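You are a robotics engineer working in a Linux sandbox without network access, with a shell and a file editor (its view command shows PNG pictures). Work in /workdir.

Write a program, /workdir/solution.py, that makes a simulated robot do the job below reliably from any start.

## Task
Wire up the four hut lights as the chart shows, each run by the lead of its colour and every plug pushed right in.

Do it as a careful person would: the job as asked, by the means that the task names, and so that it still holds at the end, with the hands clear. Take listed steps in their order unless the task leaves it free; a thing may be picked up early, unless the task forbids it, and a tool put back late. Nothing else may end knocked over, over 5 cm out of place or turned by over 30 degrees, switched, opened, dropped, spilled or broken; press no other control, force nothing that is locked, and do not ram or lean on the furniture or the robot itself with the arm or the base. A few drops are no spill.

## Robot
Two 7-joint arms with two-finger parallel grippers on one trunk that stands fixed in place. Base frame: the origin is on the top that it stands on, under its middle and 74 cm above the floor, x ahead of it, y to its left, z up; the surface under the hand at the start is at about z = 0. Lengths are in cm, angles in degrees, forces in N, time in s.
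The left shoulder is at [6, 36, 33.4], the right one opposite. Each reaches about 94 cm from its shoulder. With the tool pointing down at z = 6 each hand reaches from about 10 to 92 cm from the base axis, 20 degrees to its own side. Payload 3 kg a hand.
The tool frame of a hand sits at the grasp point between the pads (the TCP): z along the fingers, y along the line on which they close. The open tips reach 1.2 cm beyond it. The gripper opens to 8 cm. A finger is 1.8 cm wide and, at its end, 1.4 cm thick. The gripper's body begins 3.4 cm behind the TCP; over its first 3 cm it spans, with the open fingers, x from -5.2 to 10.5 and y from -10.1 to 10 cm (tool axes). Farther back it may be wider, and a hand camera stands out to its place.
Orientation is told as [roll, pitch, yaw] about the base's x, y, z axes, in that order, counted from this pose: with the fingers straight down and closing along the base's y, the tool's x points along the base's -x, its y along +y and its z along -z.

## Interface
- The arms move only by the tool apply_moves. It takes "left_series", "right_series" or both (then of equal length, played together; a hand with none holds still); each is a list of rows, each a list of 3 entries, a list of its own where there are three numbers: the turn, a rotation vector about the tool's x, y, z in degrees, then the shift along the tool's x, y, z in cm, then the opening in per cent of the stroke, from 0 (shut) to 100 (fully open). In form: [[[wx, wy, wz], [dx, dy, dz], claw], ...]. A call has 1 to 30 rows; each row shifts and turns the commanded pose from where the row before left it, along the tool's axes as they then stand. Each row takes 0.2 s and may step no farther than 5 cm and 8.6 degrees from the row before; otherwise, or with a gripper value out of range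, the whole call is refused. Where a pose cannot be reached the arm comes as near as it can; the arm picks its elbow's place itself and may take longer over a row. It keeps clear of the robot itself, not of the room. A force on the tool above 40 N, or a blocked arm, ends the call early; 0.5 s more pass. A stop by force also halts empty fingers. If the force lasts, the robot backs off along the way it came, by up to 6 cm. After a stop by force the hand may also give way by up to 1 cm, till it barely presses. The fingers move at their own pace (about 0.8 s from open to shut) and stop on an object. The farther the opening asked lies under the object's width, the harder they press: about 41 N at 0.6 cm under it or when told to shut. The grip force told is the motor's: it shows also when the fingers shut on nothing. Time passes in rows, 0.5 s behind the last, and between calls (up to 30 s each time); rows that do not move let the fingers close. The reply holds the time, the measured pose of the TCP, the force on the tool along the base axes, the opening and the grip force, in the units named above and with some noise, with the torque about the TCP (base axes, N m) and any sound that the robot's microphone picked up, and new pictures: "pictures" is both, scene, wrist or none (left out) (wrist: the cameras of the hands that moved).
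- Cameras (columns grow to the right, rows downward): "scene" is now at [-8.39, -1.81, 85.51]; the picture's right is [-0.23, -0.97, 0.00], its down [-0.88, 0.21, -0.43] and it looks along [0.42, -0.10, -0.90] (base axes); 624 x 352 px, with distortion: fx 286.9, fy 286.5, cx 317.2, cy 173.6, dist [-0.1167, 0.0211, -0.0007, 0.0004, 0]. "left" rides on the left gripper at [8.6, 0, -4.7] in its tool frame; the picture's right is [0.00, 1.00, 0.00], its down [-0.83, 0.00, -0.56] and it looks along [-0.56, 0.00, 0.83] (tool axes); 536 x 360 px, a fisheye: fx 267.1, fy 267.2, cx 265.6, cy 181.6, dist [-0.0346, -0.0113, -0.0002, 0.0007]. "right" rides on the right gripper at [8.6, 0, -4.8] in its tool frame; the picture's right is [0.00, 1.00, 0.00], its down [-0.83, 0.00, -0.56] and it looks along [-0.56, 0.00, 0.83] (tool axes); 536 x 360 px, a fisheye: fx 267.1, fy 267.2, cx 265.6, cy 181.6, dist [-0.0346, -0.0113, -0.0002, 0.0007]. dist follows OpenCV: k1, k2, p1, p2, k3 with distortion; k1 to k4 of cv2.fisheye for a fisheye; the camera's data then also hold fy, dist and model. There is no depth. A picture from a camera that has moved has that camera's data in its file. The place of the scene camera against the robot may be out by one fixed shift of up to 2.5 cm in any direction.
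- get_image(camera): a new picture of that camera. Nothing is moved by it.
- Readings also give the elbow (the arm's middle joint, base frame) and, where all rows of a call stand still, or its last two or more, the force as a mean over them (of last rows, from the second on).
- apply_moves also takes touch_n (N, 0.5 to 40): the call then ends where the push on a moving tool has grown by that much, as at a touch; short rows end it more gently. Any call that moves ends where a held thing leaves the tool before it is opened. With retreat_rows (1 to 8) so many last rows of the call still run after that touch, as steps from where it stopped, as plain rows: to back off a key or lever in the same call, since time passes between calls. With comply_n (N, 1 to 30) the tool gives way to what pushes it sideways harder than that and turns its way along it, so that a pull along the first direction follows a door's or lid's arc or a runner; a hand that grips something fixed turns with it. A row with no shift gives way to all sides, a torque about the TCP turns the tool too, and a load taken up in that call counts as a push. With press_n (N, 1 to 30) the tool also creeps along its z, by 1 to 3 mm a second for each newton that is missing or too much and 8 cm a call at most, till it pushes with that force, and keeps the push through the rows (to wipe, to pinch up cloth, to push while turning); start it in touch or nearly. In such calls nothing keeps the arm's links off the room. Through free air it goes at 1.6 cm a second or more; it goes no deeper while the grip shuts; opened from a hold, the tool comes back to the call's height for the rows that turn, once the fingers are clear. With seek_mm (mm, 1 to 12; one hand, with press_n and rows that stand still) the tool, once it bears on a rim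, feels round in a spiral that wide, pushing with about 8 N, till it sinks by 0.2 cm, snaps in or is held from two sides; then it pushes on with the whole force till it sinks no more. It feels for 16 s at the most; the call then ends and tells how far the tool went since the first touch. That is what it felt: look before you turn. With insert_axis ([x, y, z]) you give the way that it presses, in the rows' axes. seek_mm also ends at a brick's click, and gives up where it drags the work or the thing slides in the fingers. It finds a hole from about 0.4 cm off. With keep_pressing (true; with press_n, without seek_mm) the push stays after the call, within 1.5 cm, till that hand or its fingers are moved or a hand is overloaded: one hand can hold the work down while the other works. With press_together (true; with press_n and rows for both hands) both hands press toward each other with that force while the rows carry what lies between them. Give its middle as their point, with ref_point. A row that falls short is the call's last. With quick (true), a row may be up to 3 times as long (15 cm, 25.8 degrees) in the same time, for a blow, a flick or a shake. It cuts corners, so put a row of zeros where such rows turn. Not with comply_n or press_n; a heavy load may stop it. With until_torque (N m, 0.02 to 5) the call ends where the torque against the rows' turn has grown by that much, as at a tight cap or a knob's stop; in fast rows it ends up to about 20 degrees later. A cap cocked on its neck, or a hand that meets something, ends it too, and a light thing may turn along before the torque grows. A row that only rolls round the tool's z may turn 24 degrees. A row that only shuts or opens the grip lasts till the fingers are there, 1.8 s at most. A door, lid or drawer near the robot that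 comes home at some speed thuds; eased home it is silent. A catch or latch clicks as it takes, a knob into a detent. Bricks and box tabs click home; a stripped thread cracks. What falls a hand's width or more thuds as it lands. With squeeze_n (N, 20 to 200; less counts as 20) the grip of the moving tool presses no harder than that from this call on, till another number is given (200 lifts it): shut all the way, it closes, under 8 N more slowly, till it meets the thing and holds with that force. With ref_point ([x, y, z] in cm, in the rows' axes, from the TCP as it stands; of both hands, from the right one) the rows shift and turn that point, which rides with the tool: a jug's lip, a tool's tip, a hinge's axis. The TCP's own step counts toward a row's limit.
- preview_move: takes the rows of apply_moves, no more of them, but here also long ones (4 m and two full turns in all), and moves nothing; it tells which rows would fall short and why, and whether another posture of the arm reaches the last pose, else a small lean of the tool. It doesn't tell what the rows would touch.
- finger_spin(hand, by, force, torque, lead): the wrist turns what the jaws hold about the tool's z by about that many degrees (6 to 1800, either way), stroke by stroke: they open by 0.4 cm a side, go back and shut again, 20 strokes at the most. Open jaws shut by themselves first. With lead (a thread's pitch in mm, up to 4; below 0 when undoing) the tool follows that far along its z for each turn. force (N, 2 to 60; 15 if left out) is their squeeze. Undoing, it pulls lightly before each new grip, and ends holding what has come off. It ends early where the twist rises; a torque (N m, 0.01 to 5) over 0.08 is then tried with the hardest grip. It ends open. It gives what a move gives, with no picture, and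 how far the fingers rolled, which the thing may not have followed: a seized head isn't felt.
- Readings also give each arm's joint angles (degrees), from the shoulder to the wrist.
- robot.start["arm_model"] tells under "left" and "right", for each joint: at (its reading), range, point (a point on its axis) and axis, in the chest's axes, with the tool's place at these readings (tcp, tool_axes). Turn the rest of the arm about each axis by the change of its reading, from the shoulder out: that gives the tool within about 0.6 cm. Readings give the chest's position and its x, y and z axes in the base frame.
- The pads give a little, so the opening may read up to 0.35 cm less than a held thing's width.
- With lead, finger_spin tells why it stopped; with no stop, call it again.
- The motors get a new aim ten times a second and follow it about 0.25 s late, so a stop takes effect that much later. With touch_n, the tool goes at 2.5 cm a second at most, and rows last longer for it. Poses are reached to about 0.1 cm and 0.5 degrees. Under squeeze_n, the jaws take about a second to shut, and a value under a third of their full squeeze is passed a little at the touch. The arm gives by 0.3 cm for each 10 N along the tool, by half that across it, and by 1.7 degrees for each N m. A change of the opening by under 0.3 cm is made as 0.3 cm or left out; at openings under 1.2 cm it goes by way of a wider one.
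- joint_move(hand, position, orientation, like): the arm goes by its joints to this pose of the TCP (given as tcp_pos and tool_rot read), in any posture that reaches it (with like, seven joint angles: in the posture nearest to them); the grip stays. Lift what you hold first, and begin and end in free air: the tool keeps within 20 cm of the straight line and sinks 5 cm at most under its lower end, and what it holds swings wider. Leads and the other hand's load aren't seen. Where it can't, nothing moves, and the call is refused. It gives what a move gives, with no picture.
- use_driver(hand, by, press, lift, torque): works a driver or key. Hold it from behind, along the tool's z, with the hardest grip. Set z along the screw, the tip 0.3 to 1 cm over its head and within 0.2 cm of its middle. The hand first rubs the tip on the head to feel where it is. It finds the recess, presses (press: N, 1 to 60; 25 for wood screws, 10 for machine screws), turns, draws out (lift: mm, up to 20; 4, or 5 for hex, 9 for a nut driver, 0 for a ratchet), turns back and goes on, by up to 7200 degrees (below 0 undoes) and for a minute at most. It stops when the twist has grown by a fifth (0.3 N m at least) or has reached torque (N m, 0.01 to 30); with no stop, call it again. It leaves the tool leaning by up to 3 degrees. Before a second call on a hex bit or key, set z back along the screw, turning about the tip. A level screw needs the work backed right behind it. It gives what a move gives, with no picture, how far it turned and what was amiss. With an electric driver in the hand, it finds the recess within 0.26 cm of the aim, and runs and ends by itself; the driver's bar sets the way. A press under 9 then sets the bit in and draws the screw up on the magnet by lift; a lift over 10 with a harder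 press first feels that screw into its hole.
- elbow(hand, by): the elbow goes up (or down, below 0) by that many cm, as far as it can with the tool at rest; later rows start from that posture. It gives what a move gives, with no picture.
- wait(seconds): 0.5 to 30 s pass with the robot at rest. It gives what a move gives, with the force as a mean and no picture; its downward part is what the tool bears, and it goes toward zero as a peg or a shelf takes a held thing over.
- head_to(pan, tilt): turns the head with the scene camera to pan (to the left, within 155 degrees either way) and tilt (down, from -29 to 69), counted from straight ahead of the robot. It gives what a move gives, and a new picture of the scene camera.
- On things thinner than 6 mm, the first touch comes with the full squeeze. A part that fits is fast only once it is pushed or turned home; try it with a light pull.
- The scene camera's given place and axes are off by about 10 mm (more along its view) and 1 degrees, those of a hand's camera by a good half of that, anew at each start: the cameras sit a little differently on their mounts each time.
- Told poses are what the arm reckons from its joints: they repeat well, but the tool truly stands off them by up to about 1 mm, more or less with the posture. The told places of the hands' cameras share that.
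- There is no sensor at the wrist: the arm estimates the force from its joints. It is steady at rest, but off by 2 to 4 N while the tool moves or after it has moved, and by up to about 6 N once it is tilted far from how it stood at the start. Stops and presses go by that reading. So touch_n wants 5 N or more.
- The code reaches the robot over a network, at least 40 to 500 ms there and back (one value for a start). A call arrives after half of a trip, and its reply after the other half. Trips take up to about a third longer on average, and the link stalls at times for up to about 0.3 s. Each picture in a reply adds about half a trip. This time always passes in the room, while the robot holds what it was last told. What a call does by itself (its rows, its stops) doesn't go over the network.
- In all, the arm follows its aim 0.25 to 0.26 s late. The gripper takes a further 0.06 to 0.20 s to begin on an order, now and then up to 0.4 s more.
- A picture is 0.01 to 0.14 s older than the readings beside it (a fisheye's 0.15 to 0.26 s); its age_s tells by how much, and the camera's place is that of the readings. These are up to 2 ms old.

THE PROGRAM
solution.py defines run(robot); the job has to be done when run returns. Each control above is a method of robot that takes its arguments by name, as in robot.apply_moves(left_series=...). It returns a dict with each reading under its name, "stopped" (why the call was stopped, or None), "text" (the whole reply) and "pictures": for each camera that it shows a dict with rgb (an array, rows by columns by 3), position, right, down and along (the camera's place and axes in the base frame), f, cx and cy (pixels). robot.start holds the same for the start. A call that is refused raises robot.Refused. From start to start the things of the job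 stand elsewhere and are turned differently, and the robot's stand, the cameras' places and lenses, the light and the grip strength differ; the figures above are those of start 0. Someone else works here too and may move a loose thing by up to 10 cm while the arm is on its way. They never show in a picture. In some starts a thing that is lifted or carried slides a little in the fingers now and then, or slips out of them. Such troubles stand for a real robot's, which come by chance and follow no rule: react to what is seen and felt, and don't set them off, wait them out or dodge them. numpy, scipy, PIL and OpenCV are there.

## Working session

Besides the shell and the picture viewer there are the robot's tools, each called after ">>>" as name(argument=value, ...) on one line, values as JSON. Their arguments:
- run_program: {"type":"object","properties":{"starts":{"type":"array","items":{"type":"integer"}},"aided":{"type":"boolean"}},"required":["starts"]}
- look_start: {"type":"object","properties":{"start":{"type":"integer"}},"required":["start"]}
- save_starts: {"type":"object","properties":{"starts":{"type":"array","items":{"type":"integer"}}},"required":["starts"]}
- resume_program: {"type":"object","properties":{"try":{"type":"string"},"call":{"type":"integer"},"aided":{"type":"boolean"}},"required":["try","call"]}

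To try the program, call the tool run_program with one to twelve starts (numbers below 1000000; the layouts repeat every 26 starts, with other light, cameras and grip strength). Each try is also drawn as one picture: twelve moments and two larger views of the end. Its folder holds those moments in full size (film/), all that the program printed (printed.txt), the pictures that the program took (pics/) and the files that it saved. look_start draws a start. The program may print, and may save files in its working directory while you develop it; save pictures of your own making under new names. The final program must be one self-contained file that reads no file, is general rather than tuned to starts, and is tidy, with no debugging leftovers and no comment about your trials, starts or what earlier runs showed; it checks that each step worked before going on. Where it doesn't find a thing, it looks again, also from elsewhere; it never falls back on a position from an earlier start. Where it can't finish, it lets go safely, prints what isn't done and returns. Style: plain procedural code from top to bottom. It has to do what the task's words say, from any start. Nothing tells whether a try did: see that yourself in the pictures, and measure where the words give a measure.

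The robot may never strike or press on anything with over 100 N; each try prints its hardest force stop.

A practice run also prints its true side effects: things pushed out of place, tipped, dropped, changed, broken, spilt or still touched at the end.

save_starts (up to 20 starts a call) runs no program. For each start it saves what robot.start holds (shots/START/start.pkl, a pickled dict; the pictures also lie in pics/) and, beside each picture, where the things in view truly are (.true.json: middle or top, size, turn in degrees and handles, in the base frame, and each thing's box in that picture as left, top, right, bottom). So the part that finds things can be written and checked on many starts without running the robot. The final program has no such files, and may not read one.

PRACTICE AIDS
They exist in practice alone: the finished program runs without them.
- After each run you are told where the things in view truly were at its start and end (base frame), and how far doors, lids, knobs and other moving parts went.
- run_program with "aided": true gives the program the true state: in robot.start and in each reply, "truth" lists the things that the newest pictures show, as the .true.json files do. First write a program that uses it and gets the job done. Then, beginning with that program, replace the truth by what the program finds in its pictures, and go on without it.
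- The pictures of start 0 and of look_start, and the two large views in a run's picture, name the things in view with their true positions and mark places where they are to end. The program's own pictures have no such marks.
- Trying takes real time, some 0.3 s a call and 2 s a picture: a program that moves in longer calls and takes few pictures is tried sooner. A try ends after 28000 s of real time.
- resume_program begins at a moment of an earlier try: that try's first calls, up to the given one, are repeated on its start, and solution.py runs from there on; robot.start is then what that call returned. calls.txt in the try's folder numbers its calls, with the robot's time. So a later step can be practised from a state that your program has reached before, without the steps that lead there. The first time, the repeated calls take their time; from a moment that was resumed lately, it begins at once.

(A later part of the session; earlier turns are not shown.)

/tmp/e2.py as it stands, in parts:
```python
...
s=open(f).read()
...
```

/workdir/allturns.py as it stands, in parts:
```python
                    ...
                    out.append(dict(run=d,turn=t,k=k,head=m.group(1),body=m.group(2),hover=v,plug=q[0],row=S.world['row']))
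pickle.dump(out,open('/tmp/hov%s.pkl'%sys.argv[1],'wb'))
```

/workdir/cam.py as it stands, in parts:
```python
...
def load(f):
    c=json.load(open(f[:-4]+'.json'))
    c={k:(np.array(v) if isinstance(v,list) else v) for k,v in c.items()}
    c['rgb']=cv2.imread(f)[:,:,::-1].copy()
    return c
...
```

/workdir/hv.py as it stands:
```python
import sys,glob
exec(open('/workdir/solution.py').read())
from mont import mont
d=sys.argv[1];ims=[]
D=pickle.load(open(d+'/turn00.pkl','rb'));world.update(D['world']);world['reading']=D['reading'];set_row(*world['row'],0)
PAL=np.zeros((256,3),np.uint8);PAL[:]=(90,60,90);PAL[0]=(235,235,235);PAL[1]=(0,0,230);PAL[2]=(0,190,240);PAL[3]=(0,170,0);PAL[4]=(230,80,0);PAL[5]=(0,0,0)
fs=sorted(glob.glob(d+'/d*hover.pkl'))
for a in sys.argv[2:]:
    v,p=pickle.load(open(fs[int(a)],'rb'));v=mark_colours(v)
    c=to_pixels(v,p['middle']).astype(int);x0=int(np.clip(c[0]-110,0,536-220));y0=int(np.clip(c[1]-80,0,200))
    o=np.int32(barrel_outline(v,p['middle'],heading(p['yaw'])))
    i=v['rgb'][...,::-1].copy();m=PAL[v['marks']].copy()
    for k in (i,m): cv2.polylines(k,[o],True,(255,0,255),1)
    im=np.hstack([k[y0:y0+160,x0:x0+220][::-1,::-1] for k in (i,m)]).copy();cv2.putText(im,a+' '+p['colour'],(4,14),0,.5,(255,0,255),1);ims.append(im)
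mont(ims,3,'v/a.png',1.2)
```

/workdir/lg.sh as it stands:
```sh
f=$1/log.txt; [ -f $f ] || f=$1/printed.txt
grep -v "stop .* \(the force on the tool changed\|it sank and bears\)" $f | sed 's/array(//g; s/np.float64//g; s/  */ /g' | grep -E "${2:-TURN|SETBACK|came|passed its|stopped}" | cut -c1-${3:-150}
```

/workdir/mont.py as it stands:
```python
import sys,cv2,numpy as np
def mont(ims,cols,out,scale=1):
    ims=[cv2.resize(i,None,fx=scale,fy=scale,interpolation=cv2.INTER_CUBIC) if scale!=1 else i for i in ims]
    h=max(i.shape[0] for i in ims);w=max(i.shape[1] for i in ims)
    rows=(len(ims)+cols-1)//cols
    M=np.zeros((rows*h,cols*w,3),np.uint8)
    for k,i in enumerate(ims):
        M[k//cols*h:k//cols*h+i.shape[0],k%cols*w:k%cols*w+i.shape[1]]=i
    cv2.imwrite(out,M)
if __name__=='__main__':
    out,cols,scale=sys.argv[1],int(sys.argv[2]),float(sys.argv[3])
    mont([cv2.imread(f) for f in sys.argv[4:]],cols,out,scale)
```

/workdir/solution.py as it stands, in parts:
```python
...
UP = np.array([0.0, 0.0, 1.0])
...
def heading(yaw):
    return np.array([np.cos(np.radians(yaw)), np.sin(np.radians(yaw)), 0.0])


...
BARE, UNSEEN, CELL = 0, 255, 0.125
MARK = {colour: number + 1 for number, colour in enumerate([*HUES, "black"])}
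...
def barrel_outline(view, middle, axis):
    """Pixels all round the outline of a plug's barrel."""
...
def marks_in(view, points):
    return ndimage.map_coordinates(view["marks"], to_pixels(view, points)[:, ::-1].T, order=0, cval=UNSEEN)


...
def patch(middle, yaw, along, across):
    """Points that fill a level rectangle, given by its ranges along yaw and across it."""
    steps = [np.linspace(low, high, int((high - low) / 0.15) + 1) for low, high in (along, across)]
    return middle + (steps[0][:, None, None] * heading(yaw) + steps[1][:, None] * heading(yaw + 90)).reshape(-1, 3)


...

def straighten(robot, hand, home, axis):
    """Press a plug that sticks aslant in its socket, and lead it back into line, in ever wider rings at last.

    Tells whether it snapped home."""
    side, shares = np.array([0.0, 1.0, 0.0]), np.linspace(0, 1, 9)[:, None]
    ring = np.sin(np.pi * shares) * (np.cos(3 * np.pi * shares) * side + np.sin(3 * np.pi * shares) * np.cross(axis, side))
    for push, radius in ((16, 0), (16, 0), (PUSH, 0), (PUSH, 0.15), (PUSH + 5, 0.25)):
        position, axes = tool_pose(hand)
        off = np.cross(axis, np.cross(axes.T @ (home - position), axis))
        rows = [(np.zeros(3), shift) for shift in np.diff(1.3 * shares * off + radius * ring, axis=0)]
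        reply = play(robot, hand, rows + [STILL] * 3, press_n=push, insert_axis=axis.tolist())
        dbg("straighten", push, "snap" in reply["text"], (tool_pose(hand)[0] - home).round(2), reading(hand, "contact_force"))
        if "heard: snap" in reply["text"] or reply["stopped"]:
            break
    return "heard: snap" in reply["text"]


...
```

```bash
cd /workdir && ls /tmp/hov*.pkl && cat > hd.py <<'EOF'
import sys,pickle
sys.path.insert(0,'/workdir')
import solution as S, numpy as np
rows=[]
for f in ('/tmp/hov0.pkl','/tmp/hov1.pkl'):
    for e in pickle.load(open(f,'rb')):
        v,p=e['hover'],e['plug']
        def sh(y,al,ac,what=None):
            m=S.marks_in(v,S.patch(p['middle'],y,al,ac))
            return (m==(S.MARK[p['colour']] if what is None else what)).mean()
        y=p['yaw']
        r=(sh(y,(2.8,4.0),(-.9,.9)),sh(y,(-4,-2.8),(-.9,.9)),sh(y,(-4,-2.8),(-.9,.9),255),sh(y,(1.9,3.4),(-.6,.6)),sh(y,(-3.4,-1.9),(-.6,.6)))
        ok='snap' in e['body'] and ('True' in e['body'] or 'heard: snap' in e['body'] or 'snap' in e['body'])
        rows.append((r,e['run'][5:],e['turn'],e['k'],e['head'][:60],ok))
for r in sorted(rows,key=lambda r:r[0][4]-r[0][3])[:25]: print(np.round(r[0],2),*r[1:])
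print(len(rows))
EOF
python hd.py
```

```text
/tmp/hov0.pkl
/tmp/hov1.pkl
[0.85 0.   0.   0.97 0.  ] 024_start158 16 16 blue [32.3 28.3] 31 right blue hut turn 0 tilt 30 tips 0.12  False
[0.66 0.   0.   0.87 0.  ] 024_start158 17 17 blue [32.4 28.1] 50 right blue hut turn 0 tilt 30 tips 0.12  False
[0.73 0.   0.   1.   0.13] 027_start216 18 17 black [22.5 18.1] 103 left cells turn 0 tilt 30 tips 0.12 co False
[0.9  0.05 0.   1.   0.3 ] 027_start216 19 18 black [22.8 18.5] 83 right cells turn 0 tilt 30 tips 0.12 co False
[0.28 0.12 0.   0.68 0.02] 024_start165 13 13 blue [ 22.6 -17.6] -90 left blue hut turn -20 tilt 30 tips 0 True
[0.75 0.24 0.   0.98 0.47] 022_start147 18 18 yellow [32.3 38.1] 53 right yellow hut turn 0 tilt 30 tips 0 False
[0.26 0.   0.   0.48 0.  ] 027_start216 22 21 black [27.7 21.3] 90 right cells turn -20 tilt 30 tips 0.12  False
[0.26 0.   0.   0.51 0.02] 027_start216 24 23 black [27.7 21.2] 84 right cells turn -20 tilt 30 tips 0.12  False
[0.44 0.23 0.   0.88 0.4 ] 027_start230 7 7 blue [31.4 31. ] -77 left blue hut turn 0 tilt 30 tips 0.12  True
[0.29 0.2  0.   0.66 0.2 ] 022_start107 17 17 black [34.1 36.6] -90 left IN turn 0 tilt 30 tips 0.12 cost  False
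[0.38 0.21 0.   0.82 0.36] 027_start232 6 6 green [ 24.9 -27.6] -87 left green hut turn 0 tilt 30 tips 0 True
[0.39 0.2  0.   0.86 0.41] 024_start158 12 12 red [26.6 28.7] 88 right red hut turn 0 tilt 30 tips 0.12 co True
[0.19 0.   0.   0.54 0.1 ] 027_start216 10 10 black [37.5 47.3] -103 left cells turn 0 tilt 12 tips 0.33 c False
[0.17 0.   0.   0.43 0.  ] 022_start134 3 3 red [39.9 48. ] -76 left tow plug [39.9 48. ] to [ 40.2 101. False
[0.36 0.18 0.   0.81 0.38] 027_start216 5 5 green [20.8 -7.5] -102 right green hut turn 0 tilt 30 tips 0 True
[0.18 0.15 0.   0.7  0.29] 027_start227 7 7 blue [34.1 37.6] -89 left blue hut turn 0 tilt 30 tips 0.12  True
[0.36 0.2  0.   0.8  0.39] 027_start230 5 5 green [ 25.  -19.5] -91 left green hut turn 0 tilt 30 tips 0 True
[0.24 0.19 0.   0.69 0.29] 022_start107 8 8 green [31.6 21.3] 79 right tow plug [31.6 21.3] to [25.4 22. False
[0.27 0.18 0.   0.76 0.36] 024_start165 8 8 green [ 22.5 -14.7] -91 left green hut turn 0 tilt 30 tips 0 True
[0.24 0.19 0.   0.77 0.38] 027_start229 9 9 blue [25.3 14.6] -83 right tow plug [25.3 14.6] to [ 27.6 -2 False
[0.32 0.22 0.   0.8  0.42] 027_start229 11 11 blue [23.7 -2.5] 92 right 2 turn 0 tilt 30 tips 0.12 cost 1. True
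[0.72 0.24 0.   0.89 0.52] 022_start147 20 20 yellow [23.1 19.6] 87 left yellow hut turn 0 tilt 30 tips 0. True
[0.65 0.17 0.   0.77 0.4 ] 024_start181 12 12 black [23.2 46.4] 120 left cells turn 0 tilt 30 tips 0.12 co False
[0.24 0.2  0.   0.77 0.41] 022_start147 22 22 red [25.5 28.3] 82 right red hut turn 0 tilt 30 tips 0.12 co True
[0.27 0.21 0.   0.73 0.38] 022_start107 10 10 green [ 28.8 -27.4] -79 left green hut turn 0 tilt 30 tips 0 True
307
```

```bash
cd /workdir && python hv.py runs/024_start158 16 17 18 && cp v/a.png v/a1.png && python hv.py runs/027_start216 10 17 18 21 23 && python - <<'EOF'
import cv2,numpy as np
a=cv2.imread('/workdir/v/a1.png');b=cv2.imread('/workdir/v/a.png');print(a.shape,b.shape)
w=max(a.shape[1],b.shape[1])
cv2.imwrite('/workdir/v/a.png',np.vstack([np.pad(x,((0,0),(0,w-x.shape[1]),(0,0))) for x in (a,b)]))
EOF
sh lg.sh runs/024_start158 "TURN 1[4-9]|TURN 2|SETBACK|hover fit|seek" 160 | tail -32
```

```text
(192, 1584, 3) (384, 1584, 3)
573 hover fit 2 0 [ 0.07 -0. 0. ] -4 0.95
606 seek 1 [-0.09 -0.04 -0.04] 1.22 [-2. -2.1 1.6] ['ch: [0.83, -0.03, 0.0]', 'heard: snap']
658 hover fit 2 0.5 [-0.01 -0.01 0.1 ] 0 0.9
717 hover fit 2 0.5 [ 0.03 0. -0.01] 0 0.97
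739 seek yellow hut [ 0.08 0.02 -0.07] 1.22 [ 0.4 -2.4 2.7] ['h: [0.82, 0.07, -0.01]', 'heard: snap']
842 hover fit 2 0.5 [ 0.03 -0. -0.07] 0 0.95
872 seek 3 [-0.09 -0.04 0.04] 1.22 [-2.8 -1.5 1.5] ['h: [0.79, -0.02, 0.03]', 'heard: snap']
918 hover fit 2 0.5 [-0.01 0.02 0.01] 0 0.97
946 seek red hut [-0.12 0.04 -0.05] 1.2 [-0.1 -0.8 2.4] ['h: [0.77, 0.03, -0.13]', 'heard: snap']
999 hover fit 2 0.5 [ 0.04 -0.05 -0.09] -6 0.97
1028 seek IN [-0.12 -0. -0.01] 1.25 [-1.5 -5. 0.6] [': [0.75, -0.03, -0.03]', 'heard: snap']
1056 TURN 14 black [25.3 40.6] 98 right cells turn 40 tilt 30 tips 0.12 cost 2.06 cpu 1.5
1081 hover fit 2 0.5 [0. 0. 0.] 0 0.97
1107 seek cells [-0.2 0. -0.03] 1.22 [ 0. -1.7 1.2] ['uch: [1.02, 0.0, 0.02]', 'heard: snap']
1135 TURN 15 blue [14.9 58.1] 130 left 2 turn 0 tilt 12 tips 0.12 cost 2.25 cpu 1.9
1157 hover fit 2 0.5 [-0.13 0.22 -0.33] -4 0.95
1157 hover fit 2 0 [ 0.12 -0.08 0. ] -1 0.95
1190 seek 2 [-0.1 -0.03 0.03] 1.25 [-2.9 -2.3 1.7] ['ch: [0.73, 0.02, 0.12]', 'heard: snap']
1217 TURN 16 blue [32.3 28.3] 31 right blue hut turn 0 tilt 30 tips 0.12 cost 2.26 cpu 1.4
1240 hover fit 2 0.5 [-0.21 -0.41 0.9 ] -6 0.72
1240 hover fit 2 0 [0.36 0.2 0. ] 0 0.4
1240 hover fit 1 0 [2.13 1.12 0. ] -10 1.0
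1240 SETBACK it does not lie as it did
1261 TURN 17 blue [32.4 28.1] 50 right blue hut turn 0 tilt 30 tips 0.12 cost 3.51 cpu 1.1
1273 hover fit 2 0.5 [-0.18 0.27 0.73] 12 0.78
1307 seek blue hut [0.68 0.07 0.35] 1.25 [0.3 0.3 0.3] ['ch: [1.63, 0.01, 0.39]']
1333 seek blue hut [ 0.18 -0.33 0.09] 1.25 [-10. 0.6 -1. ] [': [0.07, -0.28, -0.02]']
1354 seek blue hut [ 0.15 -0.48 0.64] 1.25 [-9.6 2.7 5.6] ['ch: [0.0, -0.49, 0.62]']
1356 SETBACK it did not go in
1386 TURN 18 blue [ 35. -43.8] 3 right blue hut turn 0 tilt 30 tips 0.12 cost 3.13 cpu 1.0
1403 hover fit 2 0.5 [-0.01 0.02 0.09] 0 0.98
1422 seek blue hut [0.03 0.02 0. ] 1.25 [0.2 0.3 1.5] [': [0.71, -0.01, -0.01]', 'heard: snap']
```

View /workdir/v/a.png

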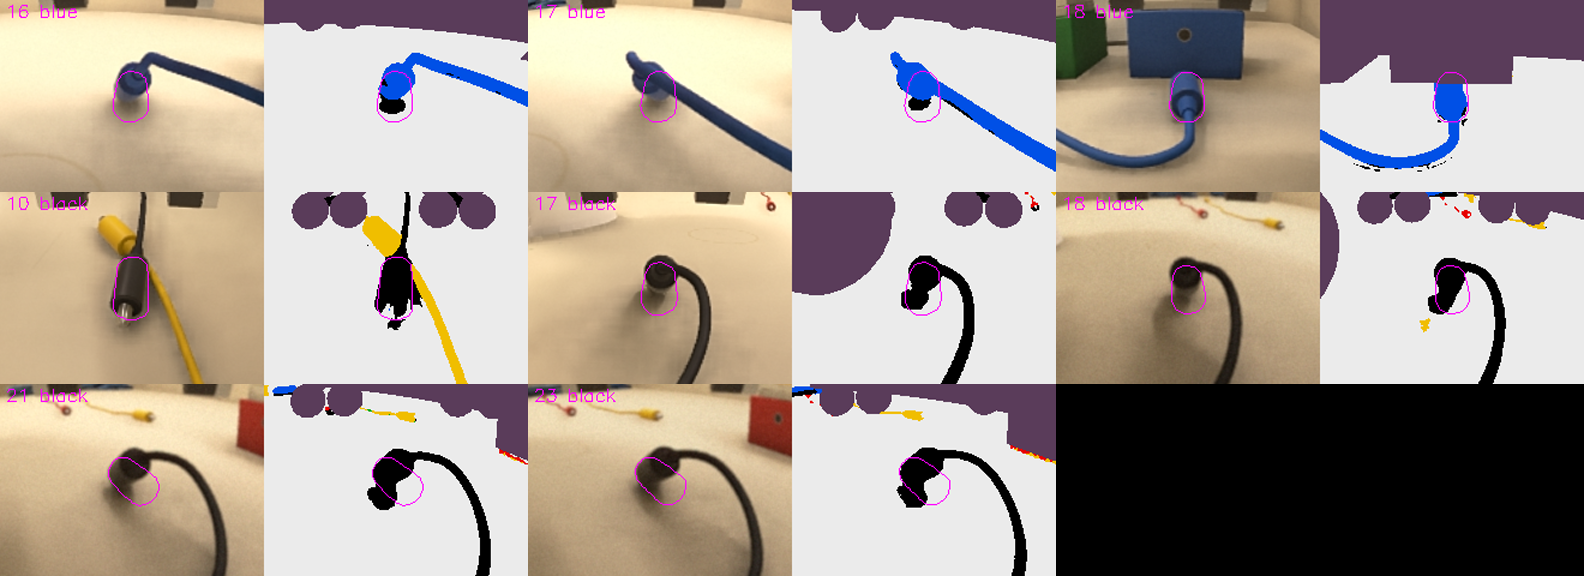

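```bash
cd /workdir && cat > hp.py <<'EOF'
import sys,pickle,re
sys.path.insert(0,'/workdir')
from solution import *
import solution as S
def fit5(views, colour, middle, yaw, p0, tie):
    fields = []
    for view in views:
        own, scale = view["marks"] == MARK[colour], np.linalg.norm(middle - view["place"]) / view["f"]
        outside = cv2.distanceTransform(np.uint8(~own & (view["marks"] != UNSEEN)), cv2.DIST_L2, 5)
        inside = cv2.distanceTransform(np.uint8(own), cv2.DIST_L2, 5)
        fields.append(cv2.GaussianBlur(outside - inside, (0, 0), 0.8) * scale)
    def pose(c):
        p=np.radians(p0+30*c[2])
        z=max(0.7*np.cos(p)+1.3*abs(np.sin(p)),2.2*np.sin(p)+.2*np.cos(p))
        sight=(views[0]['place']-middle);sight=sight/sight[2]
        return middle+[c[0],c[1],0]+(z-middle[2])*sight, heading(yaw+30*c[3])*np.cos(p)-UP*np.sin(p)
    def outlines(c):
        return [barrel_outline(view, *pose(c))[:, ::-1].T for view in views]
    def misses(c):
        gaps = [ndimage.map_coordinates(field, outline, order=1, mode="nearest") for field, outline in zip(fields, outlines(c))]
        return np.r_[np.concatenate(gaps), 0.08 * c]
    c=np.zeros(4)
    for scale in (0.3, 0.1):
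        r = least_squares(lambda x: misses(x - 1), c + 1, loss="cauchy", f_scale=scale, diff_step=0.02, max_nfev=25);c=r.x-1
    m=abs(misses(c)[:-4]).reshape(2,-1)
    return pose(c)[0]-middle,30*c[3],p0+30*c[2],(m<.2).mean(1),r.cost
rows=[]
for e in pickle.load(open('/tmp/hov%s.pkl'%sys.argv[1],'rb')):
    v,p=e['hover'],e['plug']
    if 'tow' in e['head']: continue
    res=[fit5([p['view'],v],p['colour'],p['middle'],p['yaw'],p0,1) for p0 in (3,30)]
    b=min(res,key=lambda r:r[4])
    ev=re.findall(r'^\d+ (seek|straighten|SETBACK)(.*)$',e['body'],re.M)
    out=' '.join(('S' if 'heard: snap' in x else 's') if k=='seek' else ('T' if 'True' in x else 't') if k=='straighten' else 'X'+x[:22] for k,x in ev)
    hf=re.findall(r'hover fit (.*)',e['body'])
    print('%5.1f'%b[2],e['run'][5:],e['turn'],e['k'],p['colour'],'tilt',re.search(r'tilt (\S+)',e['head']).group(1),b[0].round(2),round(b[1]),b[3].round(2),'cost %.2f %.2f'%(res[0][4],res[1][4]),'|',re.sub(' +',' ',hf[0]) if hf else '','|',out,flush=True)
EOF
(python hp.py 0 > /tmp/hp0.txt &  python hp.py 1 > /tmp/hp1.txt; wait); cat /tmp/hp0.txt /tmp/hp1.txt | sed 's/  */ /g' | sort -rn | head -48 | cut -c1-190; echo; cat /tmp/hp0.txt /tmp/hp1.txt | sed 's/  */ /g' | sort -rn | tail -n +49 | grep -v "| S$" | cut -c1-190
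```

```text
 45.9 027_start216 17 16 black tilt 30 [0.16 0.05 1.02] 1 [0.93 1. ] cost 0.29 0.29 | 2 0.5 [ 0.25 -0.04 1.06] -6 1.0 | s s t t t t t s X it did not go in
 34.0 022_start107 19 19 black tilt 12 [-0.13 0.1 0.7 ] -1 [0.78 0.65] cost 0.67 0.65 | [-0.17 0.11 0.42] -7 0.62 | S
 28.5 027_start216 23 22 black tilt 12 [-0.07 -0.09 0.54] 2 [0.78 0.9 ] cost 0.59 0.45 | 2 0.5 [ 0.01 0.03 -0.01] 0 0.65 | s t t t t t s t t t t t s X it did not go in
 27.8 027_start216 20 19 black tilt 12 [ 0.04 -0.02 0.53] 1 [0.83 0.92] cost 0.51 0.45 | 2 0.5 [0.09 0.11 0.03] 0 0.68 | s t t t t t s t t t t t s t t t t t X it did not go in
 25.8 027_start216 24 23 black tilt 30 [-0.1 -0.05 0.5 ] -7 [0.68 0.88] cost 0.51 0.51 | 2 0.5 [-0.02 0. 0.22] -6 0.4 | X the fingers did not g
 25.3 024_start158 17 17 blue tilt 30 [-0.09 0.17 0.49] -10 [0.95 0.93] cost 0.39 0.39 | 2 0.5 [-0.18 0.27 0.73] 12 0.78 | s s s X it did not go in
 25.2 027_start216 18 17 black tilt 30 [ 0.09 -0.02 0.49] 4 [0.95 0.92] cost 0.59 0.38 | 2 0.5 [ 0.04 -0.03 0.32] -6 0.75 | s t t t t t s s X it did not go in
 24.8 027_start216 14 14 black tilt 12 [ 0.05 -0.04 0.48] 0 [0.92 0.93] cost 0.47 0.43 | 2 0.5 [0.04 0.02 0.01] 0 0.78 | s t t t t t s t t t t t s X it did not go in
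 24.4 027_start216 22 21 black tilt 30 [-0.11 -0.04 0.48] -8 [0.82 0.9 ] cost 0.49 0.49 | 2 0.5 [-0.03 0.02 0.51] -12 0.35 | X it does not lie as it
 24.3 024_start158 16 16 blue tilt 30 [-0.03 -0.11 0.47] 4 [0.83 0.98] cost 0.44 0.43 | 2 0.5 [-0.21 -0.41 0.9 ] -6 0.72 | X it does not lie as it
 23.3 027_start216 19 18 black tilt 30 [ 0.01 -0.06 0.46] -3 [0.95 0.9 ] cost 0.70 0.39 | 2 0.5 [ 0.02 -0. 0.41] 0 0.73 | s s t t t t t s X it did not go in
 20.3 024_start174 10 10 blue tilt 12 [-0.1 0.12 0.41] -3 [0.87 0.95] cost 0.37 0.35 | 2 0.5 [-0.09 0.11 0.21] 0 0.7 | s
 18.2 022_start107 25 25 red tilt 30 [-0.03 -0.12 0.37] -2 [0.87 0.43] cost 0.75 0.75 | [-0.06 -0.1 0.22] -5 0.22 | S
 17.5 024_start165 13 13 blue tilt 30 [-0.06 -0.2 0.36] 7 [0.93 0.82] cost 0.45 0.43 | 2 0.5 [-0.05 -0.11 0.24] 6 0.68 | S
 14.5 027_start216 10 10 black tilt 12 [-0.1 -0.02 0.3 ] 0 [0.95 0.9 ] cost 0.37 0.35 | 2 0.5 [-0.05 -0.02 0.15] 0 0.92 | s s s t t t t t X it did not go in
 11.1 024_start165 8 8 green tilt 30 [-0. 0.01 0.24] -1 [0.95 0.87] cost 0.42 0.43 | 2 0.5 [-0. -0.04 0.01] 0 0.7 | S
 10.7 027_start232 11 11 black tilt 12 [-0.04 -0. 0.23] -2 [0.95 0.98] cost 0.32 0.31 | 2 0.5 [ 0.05 0.09 -0.05] 0 0.93 | S
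 9.7 024_start174 4 4 green tilt 30 [-0.04 0.08 0.21] 0 [0.92 0.82] cost 0.45 0.44 | 2 0.5 [-0.05 -0.02 -0.02] 0 0.75 | s S
 9.0 024_start174 5 5 green tilt 12 [ 0.06 -0.07 0.2 ] 6 [0.95 0.93] cost 0.41 0.42 | 2 0.5 [ 0.07 -0.02 0.05] 6 0.9 | S
 7.7 024_start165 16 16 black tilt 12 [-0.05 0.07 0.17] -3 [0.95 0.95] cost 0.28 0.26 | 2 0.5 [0. 0. 0.] 0 0.93 | S
 7.5 022_start134 6 6 green tilt 30 [0.06 0.05 0.16] 0 [0.95 0.88] cost 0.43 0.47 | [ 0.03 -0.02 -0.01] 1 0.82 | S
 7.4 022_start147 6 6 green tilt 30 [0.06 0.05 0.16] 0 [0.95 0.95] cost 0.34 0.34 | [-0.04 0.01 -0.06] 0 0.87 | S
 6.4 027_start232 9 9 blue tilt 12 [0.04 0.08 0.14] -5 [0.9 0.95] cost 0.34 0.31 | 2 0.5 [0.05 0.05 0.07] 1 0.95 | S
 6.4 022_start147 17 17 yellow tilt 30 [-0.01 -0.02 0.14] -2 [0.93 0.73] cost 0.46 0.47 | [0. 0.01 0. ] 0 0.7 | s s s X it did not go in
 6.3 027_start232 6 6 green tilt 30 [-0. -0.08 0.14] 0 [0.9 0.85] cost 0.38 0.38 | 2 0.5 [-0.01 -0.02 0.04] 0 0.82 | S
 6.2 024_start165 18 18 yellow tilt 12 [-0.07 0.06 0.14] 3 [0.95 0.93] cost 0.29 0.30 | 2 0.5 [-0.07 0.07 0.1 ] 1 0.97 | S
 5.9 027_start229 5 5 green tilt 12 [0.01 0.08 0.13] 0 [0.95 0.95] cost 0.30 0.29 | 2 0.5 [0.01 0.06 0.03] 0 0.95 | S
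 5.8 027_start227 6 6 green tilt 12 [ 0.01 -0.03 0.13] 0 [0.92 0.9 ] cost 0.40 0.43 | 2 0.5 [0.02 0. 0. ] 0 0.85 | S
 5.6 027_start227 14 13 red tilt 12 [-0. -0.05 0.12] 0 [0.97 0.95] cost 0.34 0.34 | 2 0.5 [-0. -0.03 0.01] 0 0.95 | S
 5.5 027_start227 5 5 green tilt 30 [0.03 0.02 0.12] -1 [0.95 0.83] cost 0.49 0.49 | 2 0.5 [0. 0. 0.] 0 0.78 | S
 5.3 027_start230 5 5 green tilt 30 [ 0.01 -0.03 0.12] -6 [0.95 0.83] cost 0.45 0.46 | 2 0.5 [ 0. -0.07 0.03] -6 0.7 | S
 5.3 027_start216 5 5 green tilt 30 [ 0.05 -0.02 0.12] -1 [0.92 0.97] cost 0.39 0.38 | 2 0.5 [ 0. -0. 0.] 0 0.82 | S
 5.2 024_start174 15 15 red tilt 12 [-0.07 -0.02 0.12] -4 [0.95 0.95] cost 0.45 0.38 | 2 0.5 [-0.07 0.01 0.18] 0 0.95 | S
 5.1 027_start222 6 6 green tilt 30 [0.01 0.05 0.11] 0 [0.95 0.87] cost 0.43 0.43 | 2 0.5 [-0. -0.08 -0.16] 0 0.85 | S
 4.9 024_start181 10 10 black tilt 12 [-0.05 0.01 0.11] 1 [0.95 0.97] cost 0.36 0.36 | 2 0.5 [-0.02 -0.02 0. ] 0 0.97 | S
 4.8 024_start158 6 6 green tilt 12 [ 0.03 -0.02 0.11] -5 [0.95 0.97] cost 0.34 0.33 | 2 0.5 [0.02 0.02 0.04] -6 0.97 | S
 4.6 027_start216 6 6 green tilt 12 [-0.06 0.18 0.1 ] 0 [0.93 0.97] cost 0.40 0.41 | 2 0.5 [-0.06 0.23 -0.05] 0 0.92 | S
 4.5 024_start165 9 9 green tilt 12 [ 0.04 -0.14 0.1 ] 0 [0.87 0.97] cost 0.45 0.41 | 2 0.5 [ 0.04 -0.06 -0.1 ] 0 0.95 | S
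 4.4 027_start222 7 7 green tilt 12 [0.01 0.03 0.1 ] 0 [0.93 0.95] cost 0.29 0.33 | 2 0.5 [0.03 0.01 0.01] 1 0.92 | S
 4.3 022_start147 22 22 red tilt 30 [ 0.01 -0.04 0.1 ] 0 [0.95 0.97] cost 0.31 0.30 | [0. 0. 0.] 0 0.97 | S
 4.2 024_start158 15 15 blue tilt 12 [ 0.18 -0.15 0.09] -1 [0.75 0.95] cost 0.46 0.46 | 2 0.5 [-0.13 0.22 -0.33] -4 0.95 | S
 4.0 027_start230 7 7 blue tilt 30 [ 0.01 -0.07 0.09] -4 [0.87 0.98] cost 0.41 0.41 | 2 0.5 [ 0. -0. 0.] 0 0.87 | S
 4.0 022_start147 12 12 blue tilt 12 [0.03 0.06 0.09] 0 [0.95 0.95] cost 0.38 0.38 | [0.02 0.09 0.01] 0 0.95 | S
 3.9 024_start181 12 12 black tilt 30 [-0.11 -0. 0.09] 0 [0.83 0.73] cost 0.55 0.63 | 2 0.5 [-0.11 -0.04 0.3 ] 0 0.8 | s s s X it did not go in
 3.8 024_start181 6 6 green tilt 30 [-0.01 -0.01 0.08] 1 [0.95 0.85] cost 0.43 0.42 | 2 0.5 [-0. -0.02 0.04] 0 0.85 | S
 3.6 027_start227 8 8 blue tilt 12 [0.03 0.05 0.08] 1 [0.97 0.97] cost 0.29 0.29 | 2 0.5 [0.03 0.03 0.06] 0 0.95 | S
 3.6 024_start165 24 24 red tilt 30 [-0.03 -0.01 0.08] 1 [0.97 0.97] cost 0.28 0.39 | 2 0.5 [-0.03 -0.01 0.06] 0 0.97 | S
 3.5 024_start165 14 14 blue tilt 12 [0.01 0.08 0.08] 0 [0.93 0.95] cost 0.36 0.49 | 2 0.5 [0.02 0.12 0.05] 0 0.97 | S

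 3.3 024_start181 15 15 black tilt 12 [0.07 0.06 0.07] -1 [0.92 0.9 ] cost 0.40 0.60 | 2 0.5 [0.14 0.08 0.11] 0 0.95 | s s s X it did not go in
 3.3 022_start107 22 22 yellow tilt 30 [-0.03 0.08 0.07] 5 [0.93 0.15] cost 1.10 1.02 | [-0.04 0.04 0. ] 0 0.12 | X it does not lie as it
 3.2 024_start165 20 20 yellow tilt 30 [0.02 0.04 0.07] 5 [0.9 0.95] cost 0.26 0.25 | 2 0.5 [-0.01 0.02 0.07] 0 0.98 | s S
 3.0 024_start181 14 14 black tilt 12 [-0.01 0.01 0.07] 0 [0.93 0.93] cost 0.38 0.56 | 2 0.5 [0. 0. 0.] 0 0.93 | s s s X it did not go in
 2.9 022_start139 6 5 green tilt 30 [0.02 0.05 0.06] 0 [0.95 0.97] cost 0.33 0.33 | [0.03 0.01 0. ] 0 0.9 | s s s X it did not go in
 2.6 022_start147 18 18 yellow tilt 30 [-0.03 0.02 0.06] -1 [0.92 0.78] cost 0.40 0.57 | [-0.06 0.01 0.22] 0 0.82 | s s s X it did not go in
 2.5 022_start107 17 17 black tilt 30 [ 0.42 -0.04 0.06] -5 [0.17 0.98] cost 0.88 0.89 | [ 0.15 -0.06 0.02] -19 0.48 | X it does not lie as it
 1.3 024_start174 18 18 yellow tilt 30 [ 0.02 -0.07 0.03] 0 [0.93 0.95] cost 0.24 0.27 | 2 0.5 [ 0.01 -0.07 0.03] 0 0.95 | s
 0.2 027_start222 14 14 black tilt 12 [-0.04 -0.06 0. ] 0 [0.9 0.87] cost 0.45 0.46 | 2 0.5 [-0.04 -0.01 -0.11] 6 0.85 | s t T
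 0.1 022_start147 15 15 black tilt 30 [-0. 0. 0.] 12 [0.92 0.95] cost 0.33 0.35 | [0. 0. 0.] 0 0.97 | s
 0.1 022_start147 10 10 blue tilt 30 [0.03 0.04 0. ] -5 [0.93 0.98] cost 0.34 0.35 | [ 0.03 0.01 -0.06] -5 0.98 | X the right arm found n
 -0.0 024_start181 11 11 black tilt 12 [-0.04 0.01 0. ] 6 [0.9 0.83] cost 0.51 0.51 | 2 0.5 [-0.07 0.01 -0.07] 3 0.83 | s s s X it did not go in
 -0.0 024_start165 17 17 black tilt 30 [ 0.03 -0.03 0. ] 0 [0.95 0.92] cost 0.41 0.41 | 2 0.5 [ 0.01 -0.01 -0.12] -6 0.95 | s S
 -0.1 022_start139 38 36 black tilt 12 [ 0.08 -0.02 0. ] 0 [0.93 0.97] cost 0.38 0.39 | [ 0.11 -0.03 -0.13] 0 0.97 | s S
 -0.1 022_start107 11 11 green tilt 12 [-0.04 0.03 0. ] 6 [0.93 0.25] cost 0.80 0.90 | [-0.15 0.07 0. ] -3 0.5 | X it does not lie as it
 -0.3 022_start107 20 20 yellow tilt 12 [ 0.04 -0.01 0.01] -2 [0.95 0.15] cost 0.93 1.02 | [0.15 0.03 0. ] -13 0.3 | X it does not lie as it
 -0.9 027_start232 12 12 yellow tilt 12 [-0.02 0.07 0.02] 6 [0.92 0.95] cost 0.36 0.35 | 2 0.5 [-0.02 0.07 0.03] 6 0.95 | s T
 -1.3 027_start222 17 16 yellow tilt 30 [-0. 0.01 0.03] 5 [0.9 0.97] cost 0.31 0.23 | 2 0.5 [0. 0. 0.04] 0 0.97 | s t t t t t X it did not go in
 -1.8 027_start216 26 25 black tilt 30 [0.04 0.23 0.04] 6 [0.92 0.93] cost 0.47 0.39 | 2 0.5 [ 0.06 0.23 -0.16] 0 0.9 | s T
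 -7.9 024_start181 16 16 black tilt 12 [-0. 0.05 0.17] 10 [0.95 0.97] cost 0.35 0.35 | 2 0.5 [0.05 0.05 0.12] 7 0.95 | s s s X it did not go in
```

```bash
cd /workdir && sed -n '/TURN 10/,/TURN 19/p' runs/024_start181/log.txt | sed 's/array(//g; s/  */ /g' | cut -c1-170 | grep -v "the force on the tool changed" | head -70; python hv.py runs/024_start181 11 12 14 15 16 17
```

```text
677 TURN 10 black [28. 42.2] -77 left IN turn 0 tilt 12 tips 0.12 cost 2.21 cpu 2.1
689 hover fit 2 0.5 [-0.02 -0.02 0. ] 0 0.97
695 shut 1.22 short 0.07 [27.9 42.52 1.51] [ 0.1 -0.5 -2.1]
712 stop left stopped in row 3 (left hand): it sank and bears again, or is held from two sides; the commanded pose is now the measured one
712 seek IN [ 0.55 0.1 -0.04] 1.25 [-2.4 0. -0.9] ['ch: [1.55, 0.02, 0.01]', 'heard: snap']
733 TURN 11 black [24.7 47.4] 90 left cells turn 0 tilt 12 tips 0.33 cost 3.40 cpu 1.5
746 hover fit 2 0.5 [-0.07 0.01 -0.07] 3 0.83
752 shut 1.28 short 0.05 [24.64 46.92 1.71] [ 0.6 -1.2 -1.2]
782 stop left stopped in row 3 (left hand): it sank and bears again, or is held from two sides; the commanded pose is now the measured one
782 seek cells [0.19 0.19 0.48] 1.25 [-2.8 0.2 0.8] ['ch: [1.37, 0.23, 0.53]']
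787 wiggle False [0.59 0.18 0.3 ] 1.28 [-30.7 -0.6 -1.5]
808 seek cells [ 0.59 -0.2 0.05] 1.28 [-7.8 -2.8 2. ] ['h: [0.03, -0.19, 0.02]']
830 seek cells [0.61 0.42 0.12] 1.28 [-8.8 -5.2 -2.5] ['uch: [0.01, 0.4, 0.08]']
832 SETBACK it did not go in
861 no carry
861 no route for black left cells [23.35 46.21 0.7 ] 160 30
861 TURN 12 black [23.2 46.4] 120 left cells turn 0 tilt 30 tips 0.12 cost 4.09 cpu 3.3
878 hover fit 2 0.5 [-0.11 -0.04 0.3 ] 0 0.8
884 shut 1.22 short 0.09 [23.47 45.74 1.69] [ 2.8 -3.2 0.3]
911 seek cells [-1.26 -0.09 0.64] 1.22 [-8.8 2.1 -2.1] ['h: [0.04, -0.03, 0.61]']
930 seek cells [-1.2 -0.17 0.57] 1.22 [-10.7 2.1 1.5] ['h: [0.05, -0.17, 0.58]']
950 seek cells [-1.2 0.64 0.2 ] 1.22 [-9.1 -1.8 -2.1] ['ch: [0.01, 0.61, 0.13]']
951 SETBACK it did not go in
981 no carry
981 no route for black left cells [22.75 46.03 0.7 ] 160 30
981 TURN 13 black [22.7 46.2] 120 left tow cord [23.1 17.5] to [ 22.6 -11.6] turn -35 tilt 30 tips -0.05 cost 4.98 cpu 6.3
1003 shut 0.23 short 0.10 [23.12 16.72 1.51] [ 2.1 -2.7 1.9]
1037 TURN 14 black [24.5 13.7] 18 right cells turn 0 tilt 12 tips 0.12 cost 1.19 cpu 0.6
1058 hover fit 2 0.5 [0. 0. 0.] 0 0.93
1064 shut 1.22 short 0.08 [24.06 13.54 1.51] [-1. 0.4 2. ]
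1081 stop right stopped in row 3 (right hand): it sank and bears again, or is held from two sides; the commanded pose is now the measured one
1081 seek cells [ 0.66 0.08 -0.33] 1.25 [-3.2 1.5 -0.5] ['h: [1.65, 0.09, -0.42]']
1086 wiggle False [ 0.66 0.09 -0.34] 1.25 [-29.6 -4.3 7.8]
1099 stop right stopped in row 3 (right hand): it sank and bears again, or is held from two sides; the commanded pose is now the measured one
1099 seek cells [ 0.49 0.08 -0.42] 1.22 [-2.6 -0.4 0.7] ['h: [0.27, 0.05, -0.38]']
1104 wiggle False [ 0.6 0.09 -0.4 ] 1.22 [-31.3 -5.2 5.9]
1116 stop right stopped in row 3 (right hand): it sank and bears again, or is held from two sides; the commanded pose is now the measured one
1116 seek cells [ 0.53 0.08 -0.33] 1.25 [-2.4 1. 0. ] ['h: [0.21, 0.08, -0.37]']
1121 wiggle False [ 0.63 0.11 -0.35] 1.25 [-29.6 -3.7 8.5]
1123 SETBACK it did not go in
1148 TURN 15 black [23.1 13.2] 18 right cells turn 0 tilt 12 tips 0.12 cost 3.38 cpu 0.6
1155 hover fit 2 0.5 [0.14 0.08 0.11] 0 0.95
1160 shut 1.22 short 0.11 [22.77 13.17 1.51] [ 0.9 -1.1 1.4]
1176 stop right stopped in row 3 (right hand): it sank and bears again, or is held from two sides; the commanded pose is now the measured one
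1176 seek cells [ 0.66 0.09 -0.5 ] 1.25 [-2. 0.7 2.2] ['h: [1.68, 0.16, -0.45]']
1181 wiggle False [ 0.67 0.09 -0.5 ] 1.25 [-28.9 -4.3 10.5]
1202 seek cells [ 0.55 0.53 -0.31] 1.25 [-9.2 -1.6 0.8] ['h: [0.29, 0.53, -0.31]']
1223 seek cells [ 0.55 -0.11 0.65] 1.25 [-8.1 3.8 0.7] ['ch: [0.0, -0.06, 0.68]']
1225 SETBACK it did not go in
1236 no route right [ 45.8 28.7 20.4 102.9 17.3 63.7 55.3] 0 [] [-25.1 -50.1 0.2 140.1 -0.1 90. -19.9]
1236 look right the right arm found no way
1257 TURN 16 black [21.7 12.9] -1 right cells turn 20 tilt 12 tips 0.12 cost 4.33 cpu 0.6
1277 hover fit 2 0.5 [0.05 0.05 0.12] 7 0.95
1283 shut 1.22 short 0.09 [21.33 12.95 1.54] [-1.3 1.9 2.9]
1301 stop right stopped in row 3 (right hand): it sank and bears again, or is held from two sides; the commanded pose is now the measured one
1301 seek cells [ 0.58 0.08 -0.6 ] 1.25 [-3.5 2.2 -0.1] ['h: [1.55, 0.07, -0.56]']
1306 wiggle False [ 0.59 0.08 -0.61] 1.25 [-30.1 -2.6 8.4]
1327 seek cells [0.48 0.53 0.23] 1.22 [-6.5 2. -2.4] ['uch: [0.2, 0.51, 0.21]']
1347 seek cells [ 0.5 -0.19 0.62] 1.25 [-7.6 3.5 0. ] ['ch: [0.0, -0.17, 0.62]']
1349 SETBACK it did not go in
1374 TURN 17 black [20.5 12.5] 18 right tow cord [15.9 9. ] to [20.6 -2.6] turn -139 tilt 8 tips -0.05 cost 4.63 cpu 0.5
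1389 shut 0.23 short 0.08 [16.01 9.18 1.32] [-1.1 1.9 2.8]
1418 TURN 18 black [25.9 -0.6] -42 right cells turn 0 tilt 30 tips 0.12 cost 1.44 cpu 0.3
1428 hover fit 2 0.5 [-0.03 0.12 -0.2 ] 0 0.98
1434 shut 1.25 short 0.11 [25.42 -0.08 1.62] [-0.8 1.4 2.2]
1445 stop right stopped in row 3 (right hand): it sank and bears again, or is held from two sides; the commanded pose is now the measured one
1445 seek cells [ 0.02 0.08 -0.03] 1.25 [-1.7 -0.9 0.2] ['h: [0.91, 0.04, -0.05]', 'heard: snap']
1462 no route right [ 45.5 28.7 20.7 103. 17.5 63.5 55.4] 0 [] [-24.9 -50.2 0. 140.2 0. 89.8 -20.1]
1462 look right the right arm found no way
1474 TURN 19 red [31.4 54. ] 90 left tow plug [31.4 54. ] to [ 35.6 106.4] turn -180 tilt 8 tips 0.33 cost 2.57 cpu 0.8
```

View /workdir/v/a.png

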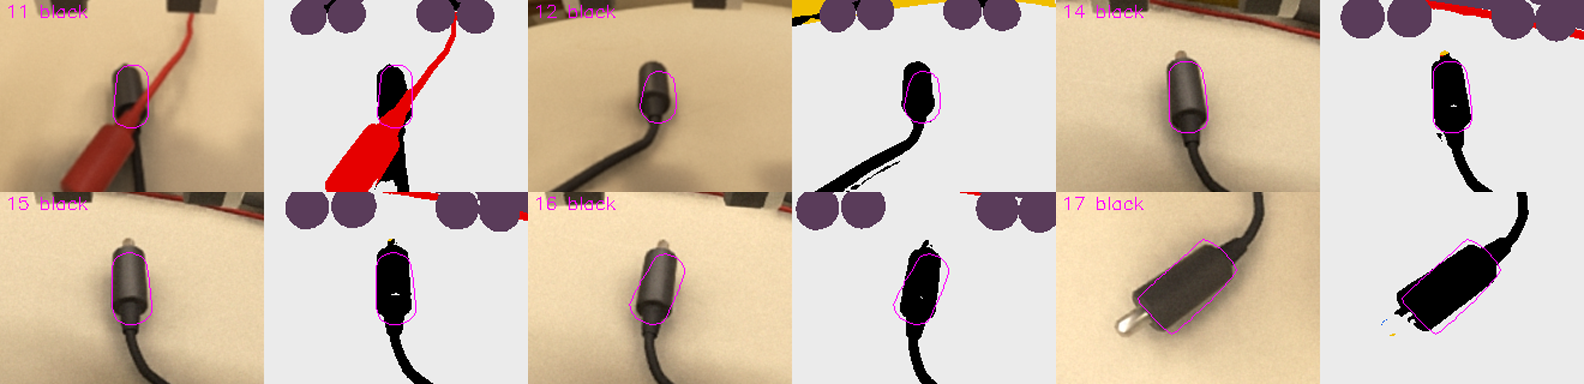

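```bash
cd /workdir && sed -n '/TURN 17/,/TURN 19/p' runs/027_start222/log.txt | sed 's/array(//g; s/  */ /g' | cut -c1-170 | grep -v "the force on the tool changed" | head -40; grep -h "straighten" runs/027_start2{22,32,29,30,27}/log.txt | cut -c1-120; grep -B3 -h "straighten.*True" runs/027_start2*/log.txt | grep -v stop| cut -c1-120; cat ex_bench.py
```

```text
1065 TURN 17 yellow [31.1 33.6] 70 left yellow hut turn 40 tilt 30 tips 0.33 cost 2.55 cpu 1.2
1084 hover fit 2 0.5 [0. 0. 0.04] 0 0.97
1091 shut 1.25 short 0.08 [31.39 33.01 1.78] [0.7 1.4 0.1]
1111 stop left stopped in row 3 (left hand): it sank and bears again, or is held from two sides; the commanded pose is now the measured one
1111 seek yellow hut [-0.52 0.03 0.11] 1.25 [-0.6 1.2 -0.8] ['uch: [0.23, 0.08, 0.1]']
1114 straighten 16 False [-0.51 0.03 0.13] [-14.3 3.7 4. ]
1117 straighten 16 False [-0.51 0.02 0.1 ] [-17.9 3.4 7.1]
1120 straighten 20 False [-0.41 -0.01 -0.03] [-19.3 4. 7. ]
1123 straighten 20 False [-0.23 -0.07 -0.17] [-18.6 0.1 0.1]
1126 straighten 25 False [-0.22 -0.07 -0.17] [-26.8 -2. -4.9]
1129 SETBACK it did not go in
1131 refused it found no way there; nothing moved left [ 67. 5. -29. 152. -132. -2. -169.] [ 73. -12. -33. 169. -55. 42. -201.] [ 3.2 9. 8.7 10.8 2.2 30.8 1.3]
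1164 TURN 18 yellow [31.7 33.6] 92 right tow plug [31.7 33.6] to [27.5 23.7] turn 0 tilt 8 tips 0.33 cost 3.67 cpu 0.5
1186 hover fit 2 0.5 [-0.02 -0.01 -0.04] 0 0.97
1192 shut 1.25 short 0.03 [31.77 33.44 1.67] [ 0. -0.8 0.7]
1223 TURN 19 yellow [27.2 23.6] 70 right yellow hut turn 0 tilt 30 tips 0.12 cost 1.22 cpu 0.7
943 straighten 16 False [-0.46 -0.15 -0.38] [-15.8  -2.1  -8.7]
946 straighten 16 True [ 0.08 -0.13 -0.04] [ -8.6  -5.9 -12.5]
1114 straighten 16 False [-0.51  0.03  0.13] [-14.3   3.7   4. ]
1117 straighten 16 False [-0.51  0.02  0.1 ] [-17.9   3.4   7.1]
1120 straighten 20 False [-0.41 -0.01 -0.03] [-19.3   4.    7. ]
1123 straighten 20 False [-0.23 -0.07 -0.17] [-18.6   0.1   0.1]
1126 straighten 25 False [-0.22 -0.07 -0.17] [-26.8  -2.   -4.9]
879 straighten 16 True [ 0.02 -0.01  0.14] [-16.4   7.3   8.6]
1865 shut 1.24 short 0.08 [27.31 15.32  1.68] [0.7 1.8 1.9]
1882 seek cells [-0.53 -0.02  0.38] 1.21 [0.1 2.5 0.1] ['uch: [0.44, 0.0, 0.37]']
1885 straighten 16 True [ 0.06 -0.09 -0.05] [-15.2   3.4   5.5]
--
940 seek cells [-0.48 -0.15 -0.42] 1.22 [-1.2  0.7 -0.5] ['h: [0.41, -0.1, -0.42]']
943 straighten 16 False [-0.46 -0.15 -0.38] [-15.8  -2.1  -8.7]
946 straighten 16 True [ 0.08 -0.13 -0.04] [ -8.6  -5.9 -12.5]
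--
857 refused it found no way there; nothing moved left [  14.    4.    1.  156. -144.  -16.   94.] [ 11.  11.  24. 159. -
876 seek 1 [-0.46  0.    0.21] 1.25 [ 0.2 -0.7  0.8] ['ch: [0.3, -0.06, 0.25]']
879 straighten 16 True [ 0.02 -0.01  0.14] [-16.4   7.3   8.6]

def tasks(table):
    for colour in world["wiring"]:
        yield 0.0, colour, None
def ideas_for(table, colour, berth):
    return [idea for plug in table["plugs"] if plug["colour"] == colour for idea in plugging_ideas(table, plug) if idea["grip"]["tilt"]==12]
def rep(tag, hand, home, reply):
    dbg(tag, (tool_pose(hand)[0]-home).round(2), "F", reading(hand,"contact_force"), "gap", finger_gap(hand), "SNAP" if "heard: snap" in reply["text"] else "", (reply["stopped"] or "")[:90])
def push_home(robot, hand, name, held, axis):
    inward, axes0 = heading(world["row"][1]), tool_pose(hand)[1]
    axes0 = Rotation.align_vectors([inward], [axes0 @ axis])[0].as_matrix() @ axes0
    above, before, home0 = (position for position, _ in socket_poses(name, axes0, held))
    def relax(ax):
        f = -reading(hand,"contact_force")@inward
        if f > 4: play(robot, hand, [(np.zeros(3), -ax*0.03*f)])
    def regrip():
        set_fingers(robot, hand, GRIP_GAP)
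        glide(robot, hand, home0 - 0.5*inward, axes0)
        glide(robot, hand, home0 - 0.0*inward, axes0)
        set_fingers(robot, hand, 0)
        rep("   regrip", hand, home0, world["reading"])
        glide(robot, hand, home0 - 1.6*inward, axes0, step=0.2)
        rep("   out", hand, home0, world["reading"])
    glide(robot, hand, before, axes0, step=1.2, touch_n=10)
    r = play(robot, hand, [STILL]*3, press_n=19, seek_mm=6, insert_axis=axis.tolist())
    rep("plain", hand, home0, r)
    regrip()
    for variant, e in itertools.product(("pivot", "turn"), (6, -6, 10, -10, 15, -15)):
        R = Rotation.from_euler("y", e, degrees=True).as_matrix()
        ax = R @ axis
        pivot = held - 0.45*axis
        hd = pivot + R @ (held - pivot)
        axes = Rotation.align_vectors([inward], [axes0 @ ax])[0].as_matrix() @ axes0
        _, before, home = (position for position, _ in socket_poses(name, axes, hd))
        dbg("=== pitch", variant, e)
        glide(robot, hand, before, axes, step=1.2, touch_n=10)
        r = play(robot, hand, [STILL]*3, press_n=19, seek_mm=10, insert_axis=ax.tolist())
        rep("seek", hand, home, r)
        snapped = "heard: snap" in r["text"]
        if "it sank" in (r["stopped"] or "") and not snapped:
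            if variant == "pivot":
                for k in range(4):
                    p, now = tool_pose(hand)
                    d = home - p; d -= inward*(d@inward)
                    r = play(robot, hand, [(np.zeros(3), now.T@d*1.3/6)]*6+[STILL]*3, press_n=16 if k<2 else 20, insert_axis=ax.tolist())
                    rep("align", hand, home, r)
                    snapped = "heard: snap" in r["text"]
                    if snapped: break
            else:
                p, now = tool_pose(hand)
                d = home - p
                ang = np.degrees(np.arctan(d[2]/2.65))
                tip = hd + 2.0*ax
                w = now.T @ np.cross(UP, inward) * ang
                r = play(robot, hand, [(w/6, np.zeros(3))]*6+[STILL]*3, press_n=8, insert_axis=ax.tolist(), ref_point=tip.tolist())
                rep("turn %.1f"%ang, hand, home, r)
                snapped = "heard: snap" in r["text"]
                if not snapped:
                    r = play(robot, hand, [STILL]*8, press_n=20, insert_axis=(tool_pose(hand)[1].T@inward).tolist())
                    rep("push", hand, home, r)
                    snapped = "heard: snap" in r["text"]
            if not snapped:
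                snapped = wiggle(robot, hand, ax); rep("wiggle", hand, home, world["reading"])
            relax(ax)
        if not snapped:
            glide(robot, hand, tool_pose(hand)[0] - 1.3 * inward, axes)
            glide(robot, hand, home0 - 1.5*inward, axes0)
            r = play(robot, hand, [STILL]*3, press_n=22, seek_mm=10, insert_axis=axis.tolist())
            rep("fallback", hand, home0, r)
            if "heard: snap" not in r["text"]:
                break
        regrip()
    raise SystemExit
def wire_up(robot):
    for turn in range(3):
        views = world["raw"] = survey(robot, turn)
        table = map_table(views)
        way = choose_step(table)
        say_way(turn, way, 0)
        try: take_step(robot, way)
        except SystemExit: return
def find_wiring(robot): world["wiring"] = {c: ("cells", "IN") for c in WIRING}
def stand_clear(robot): pass

PUSH=20
```

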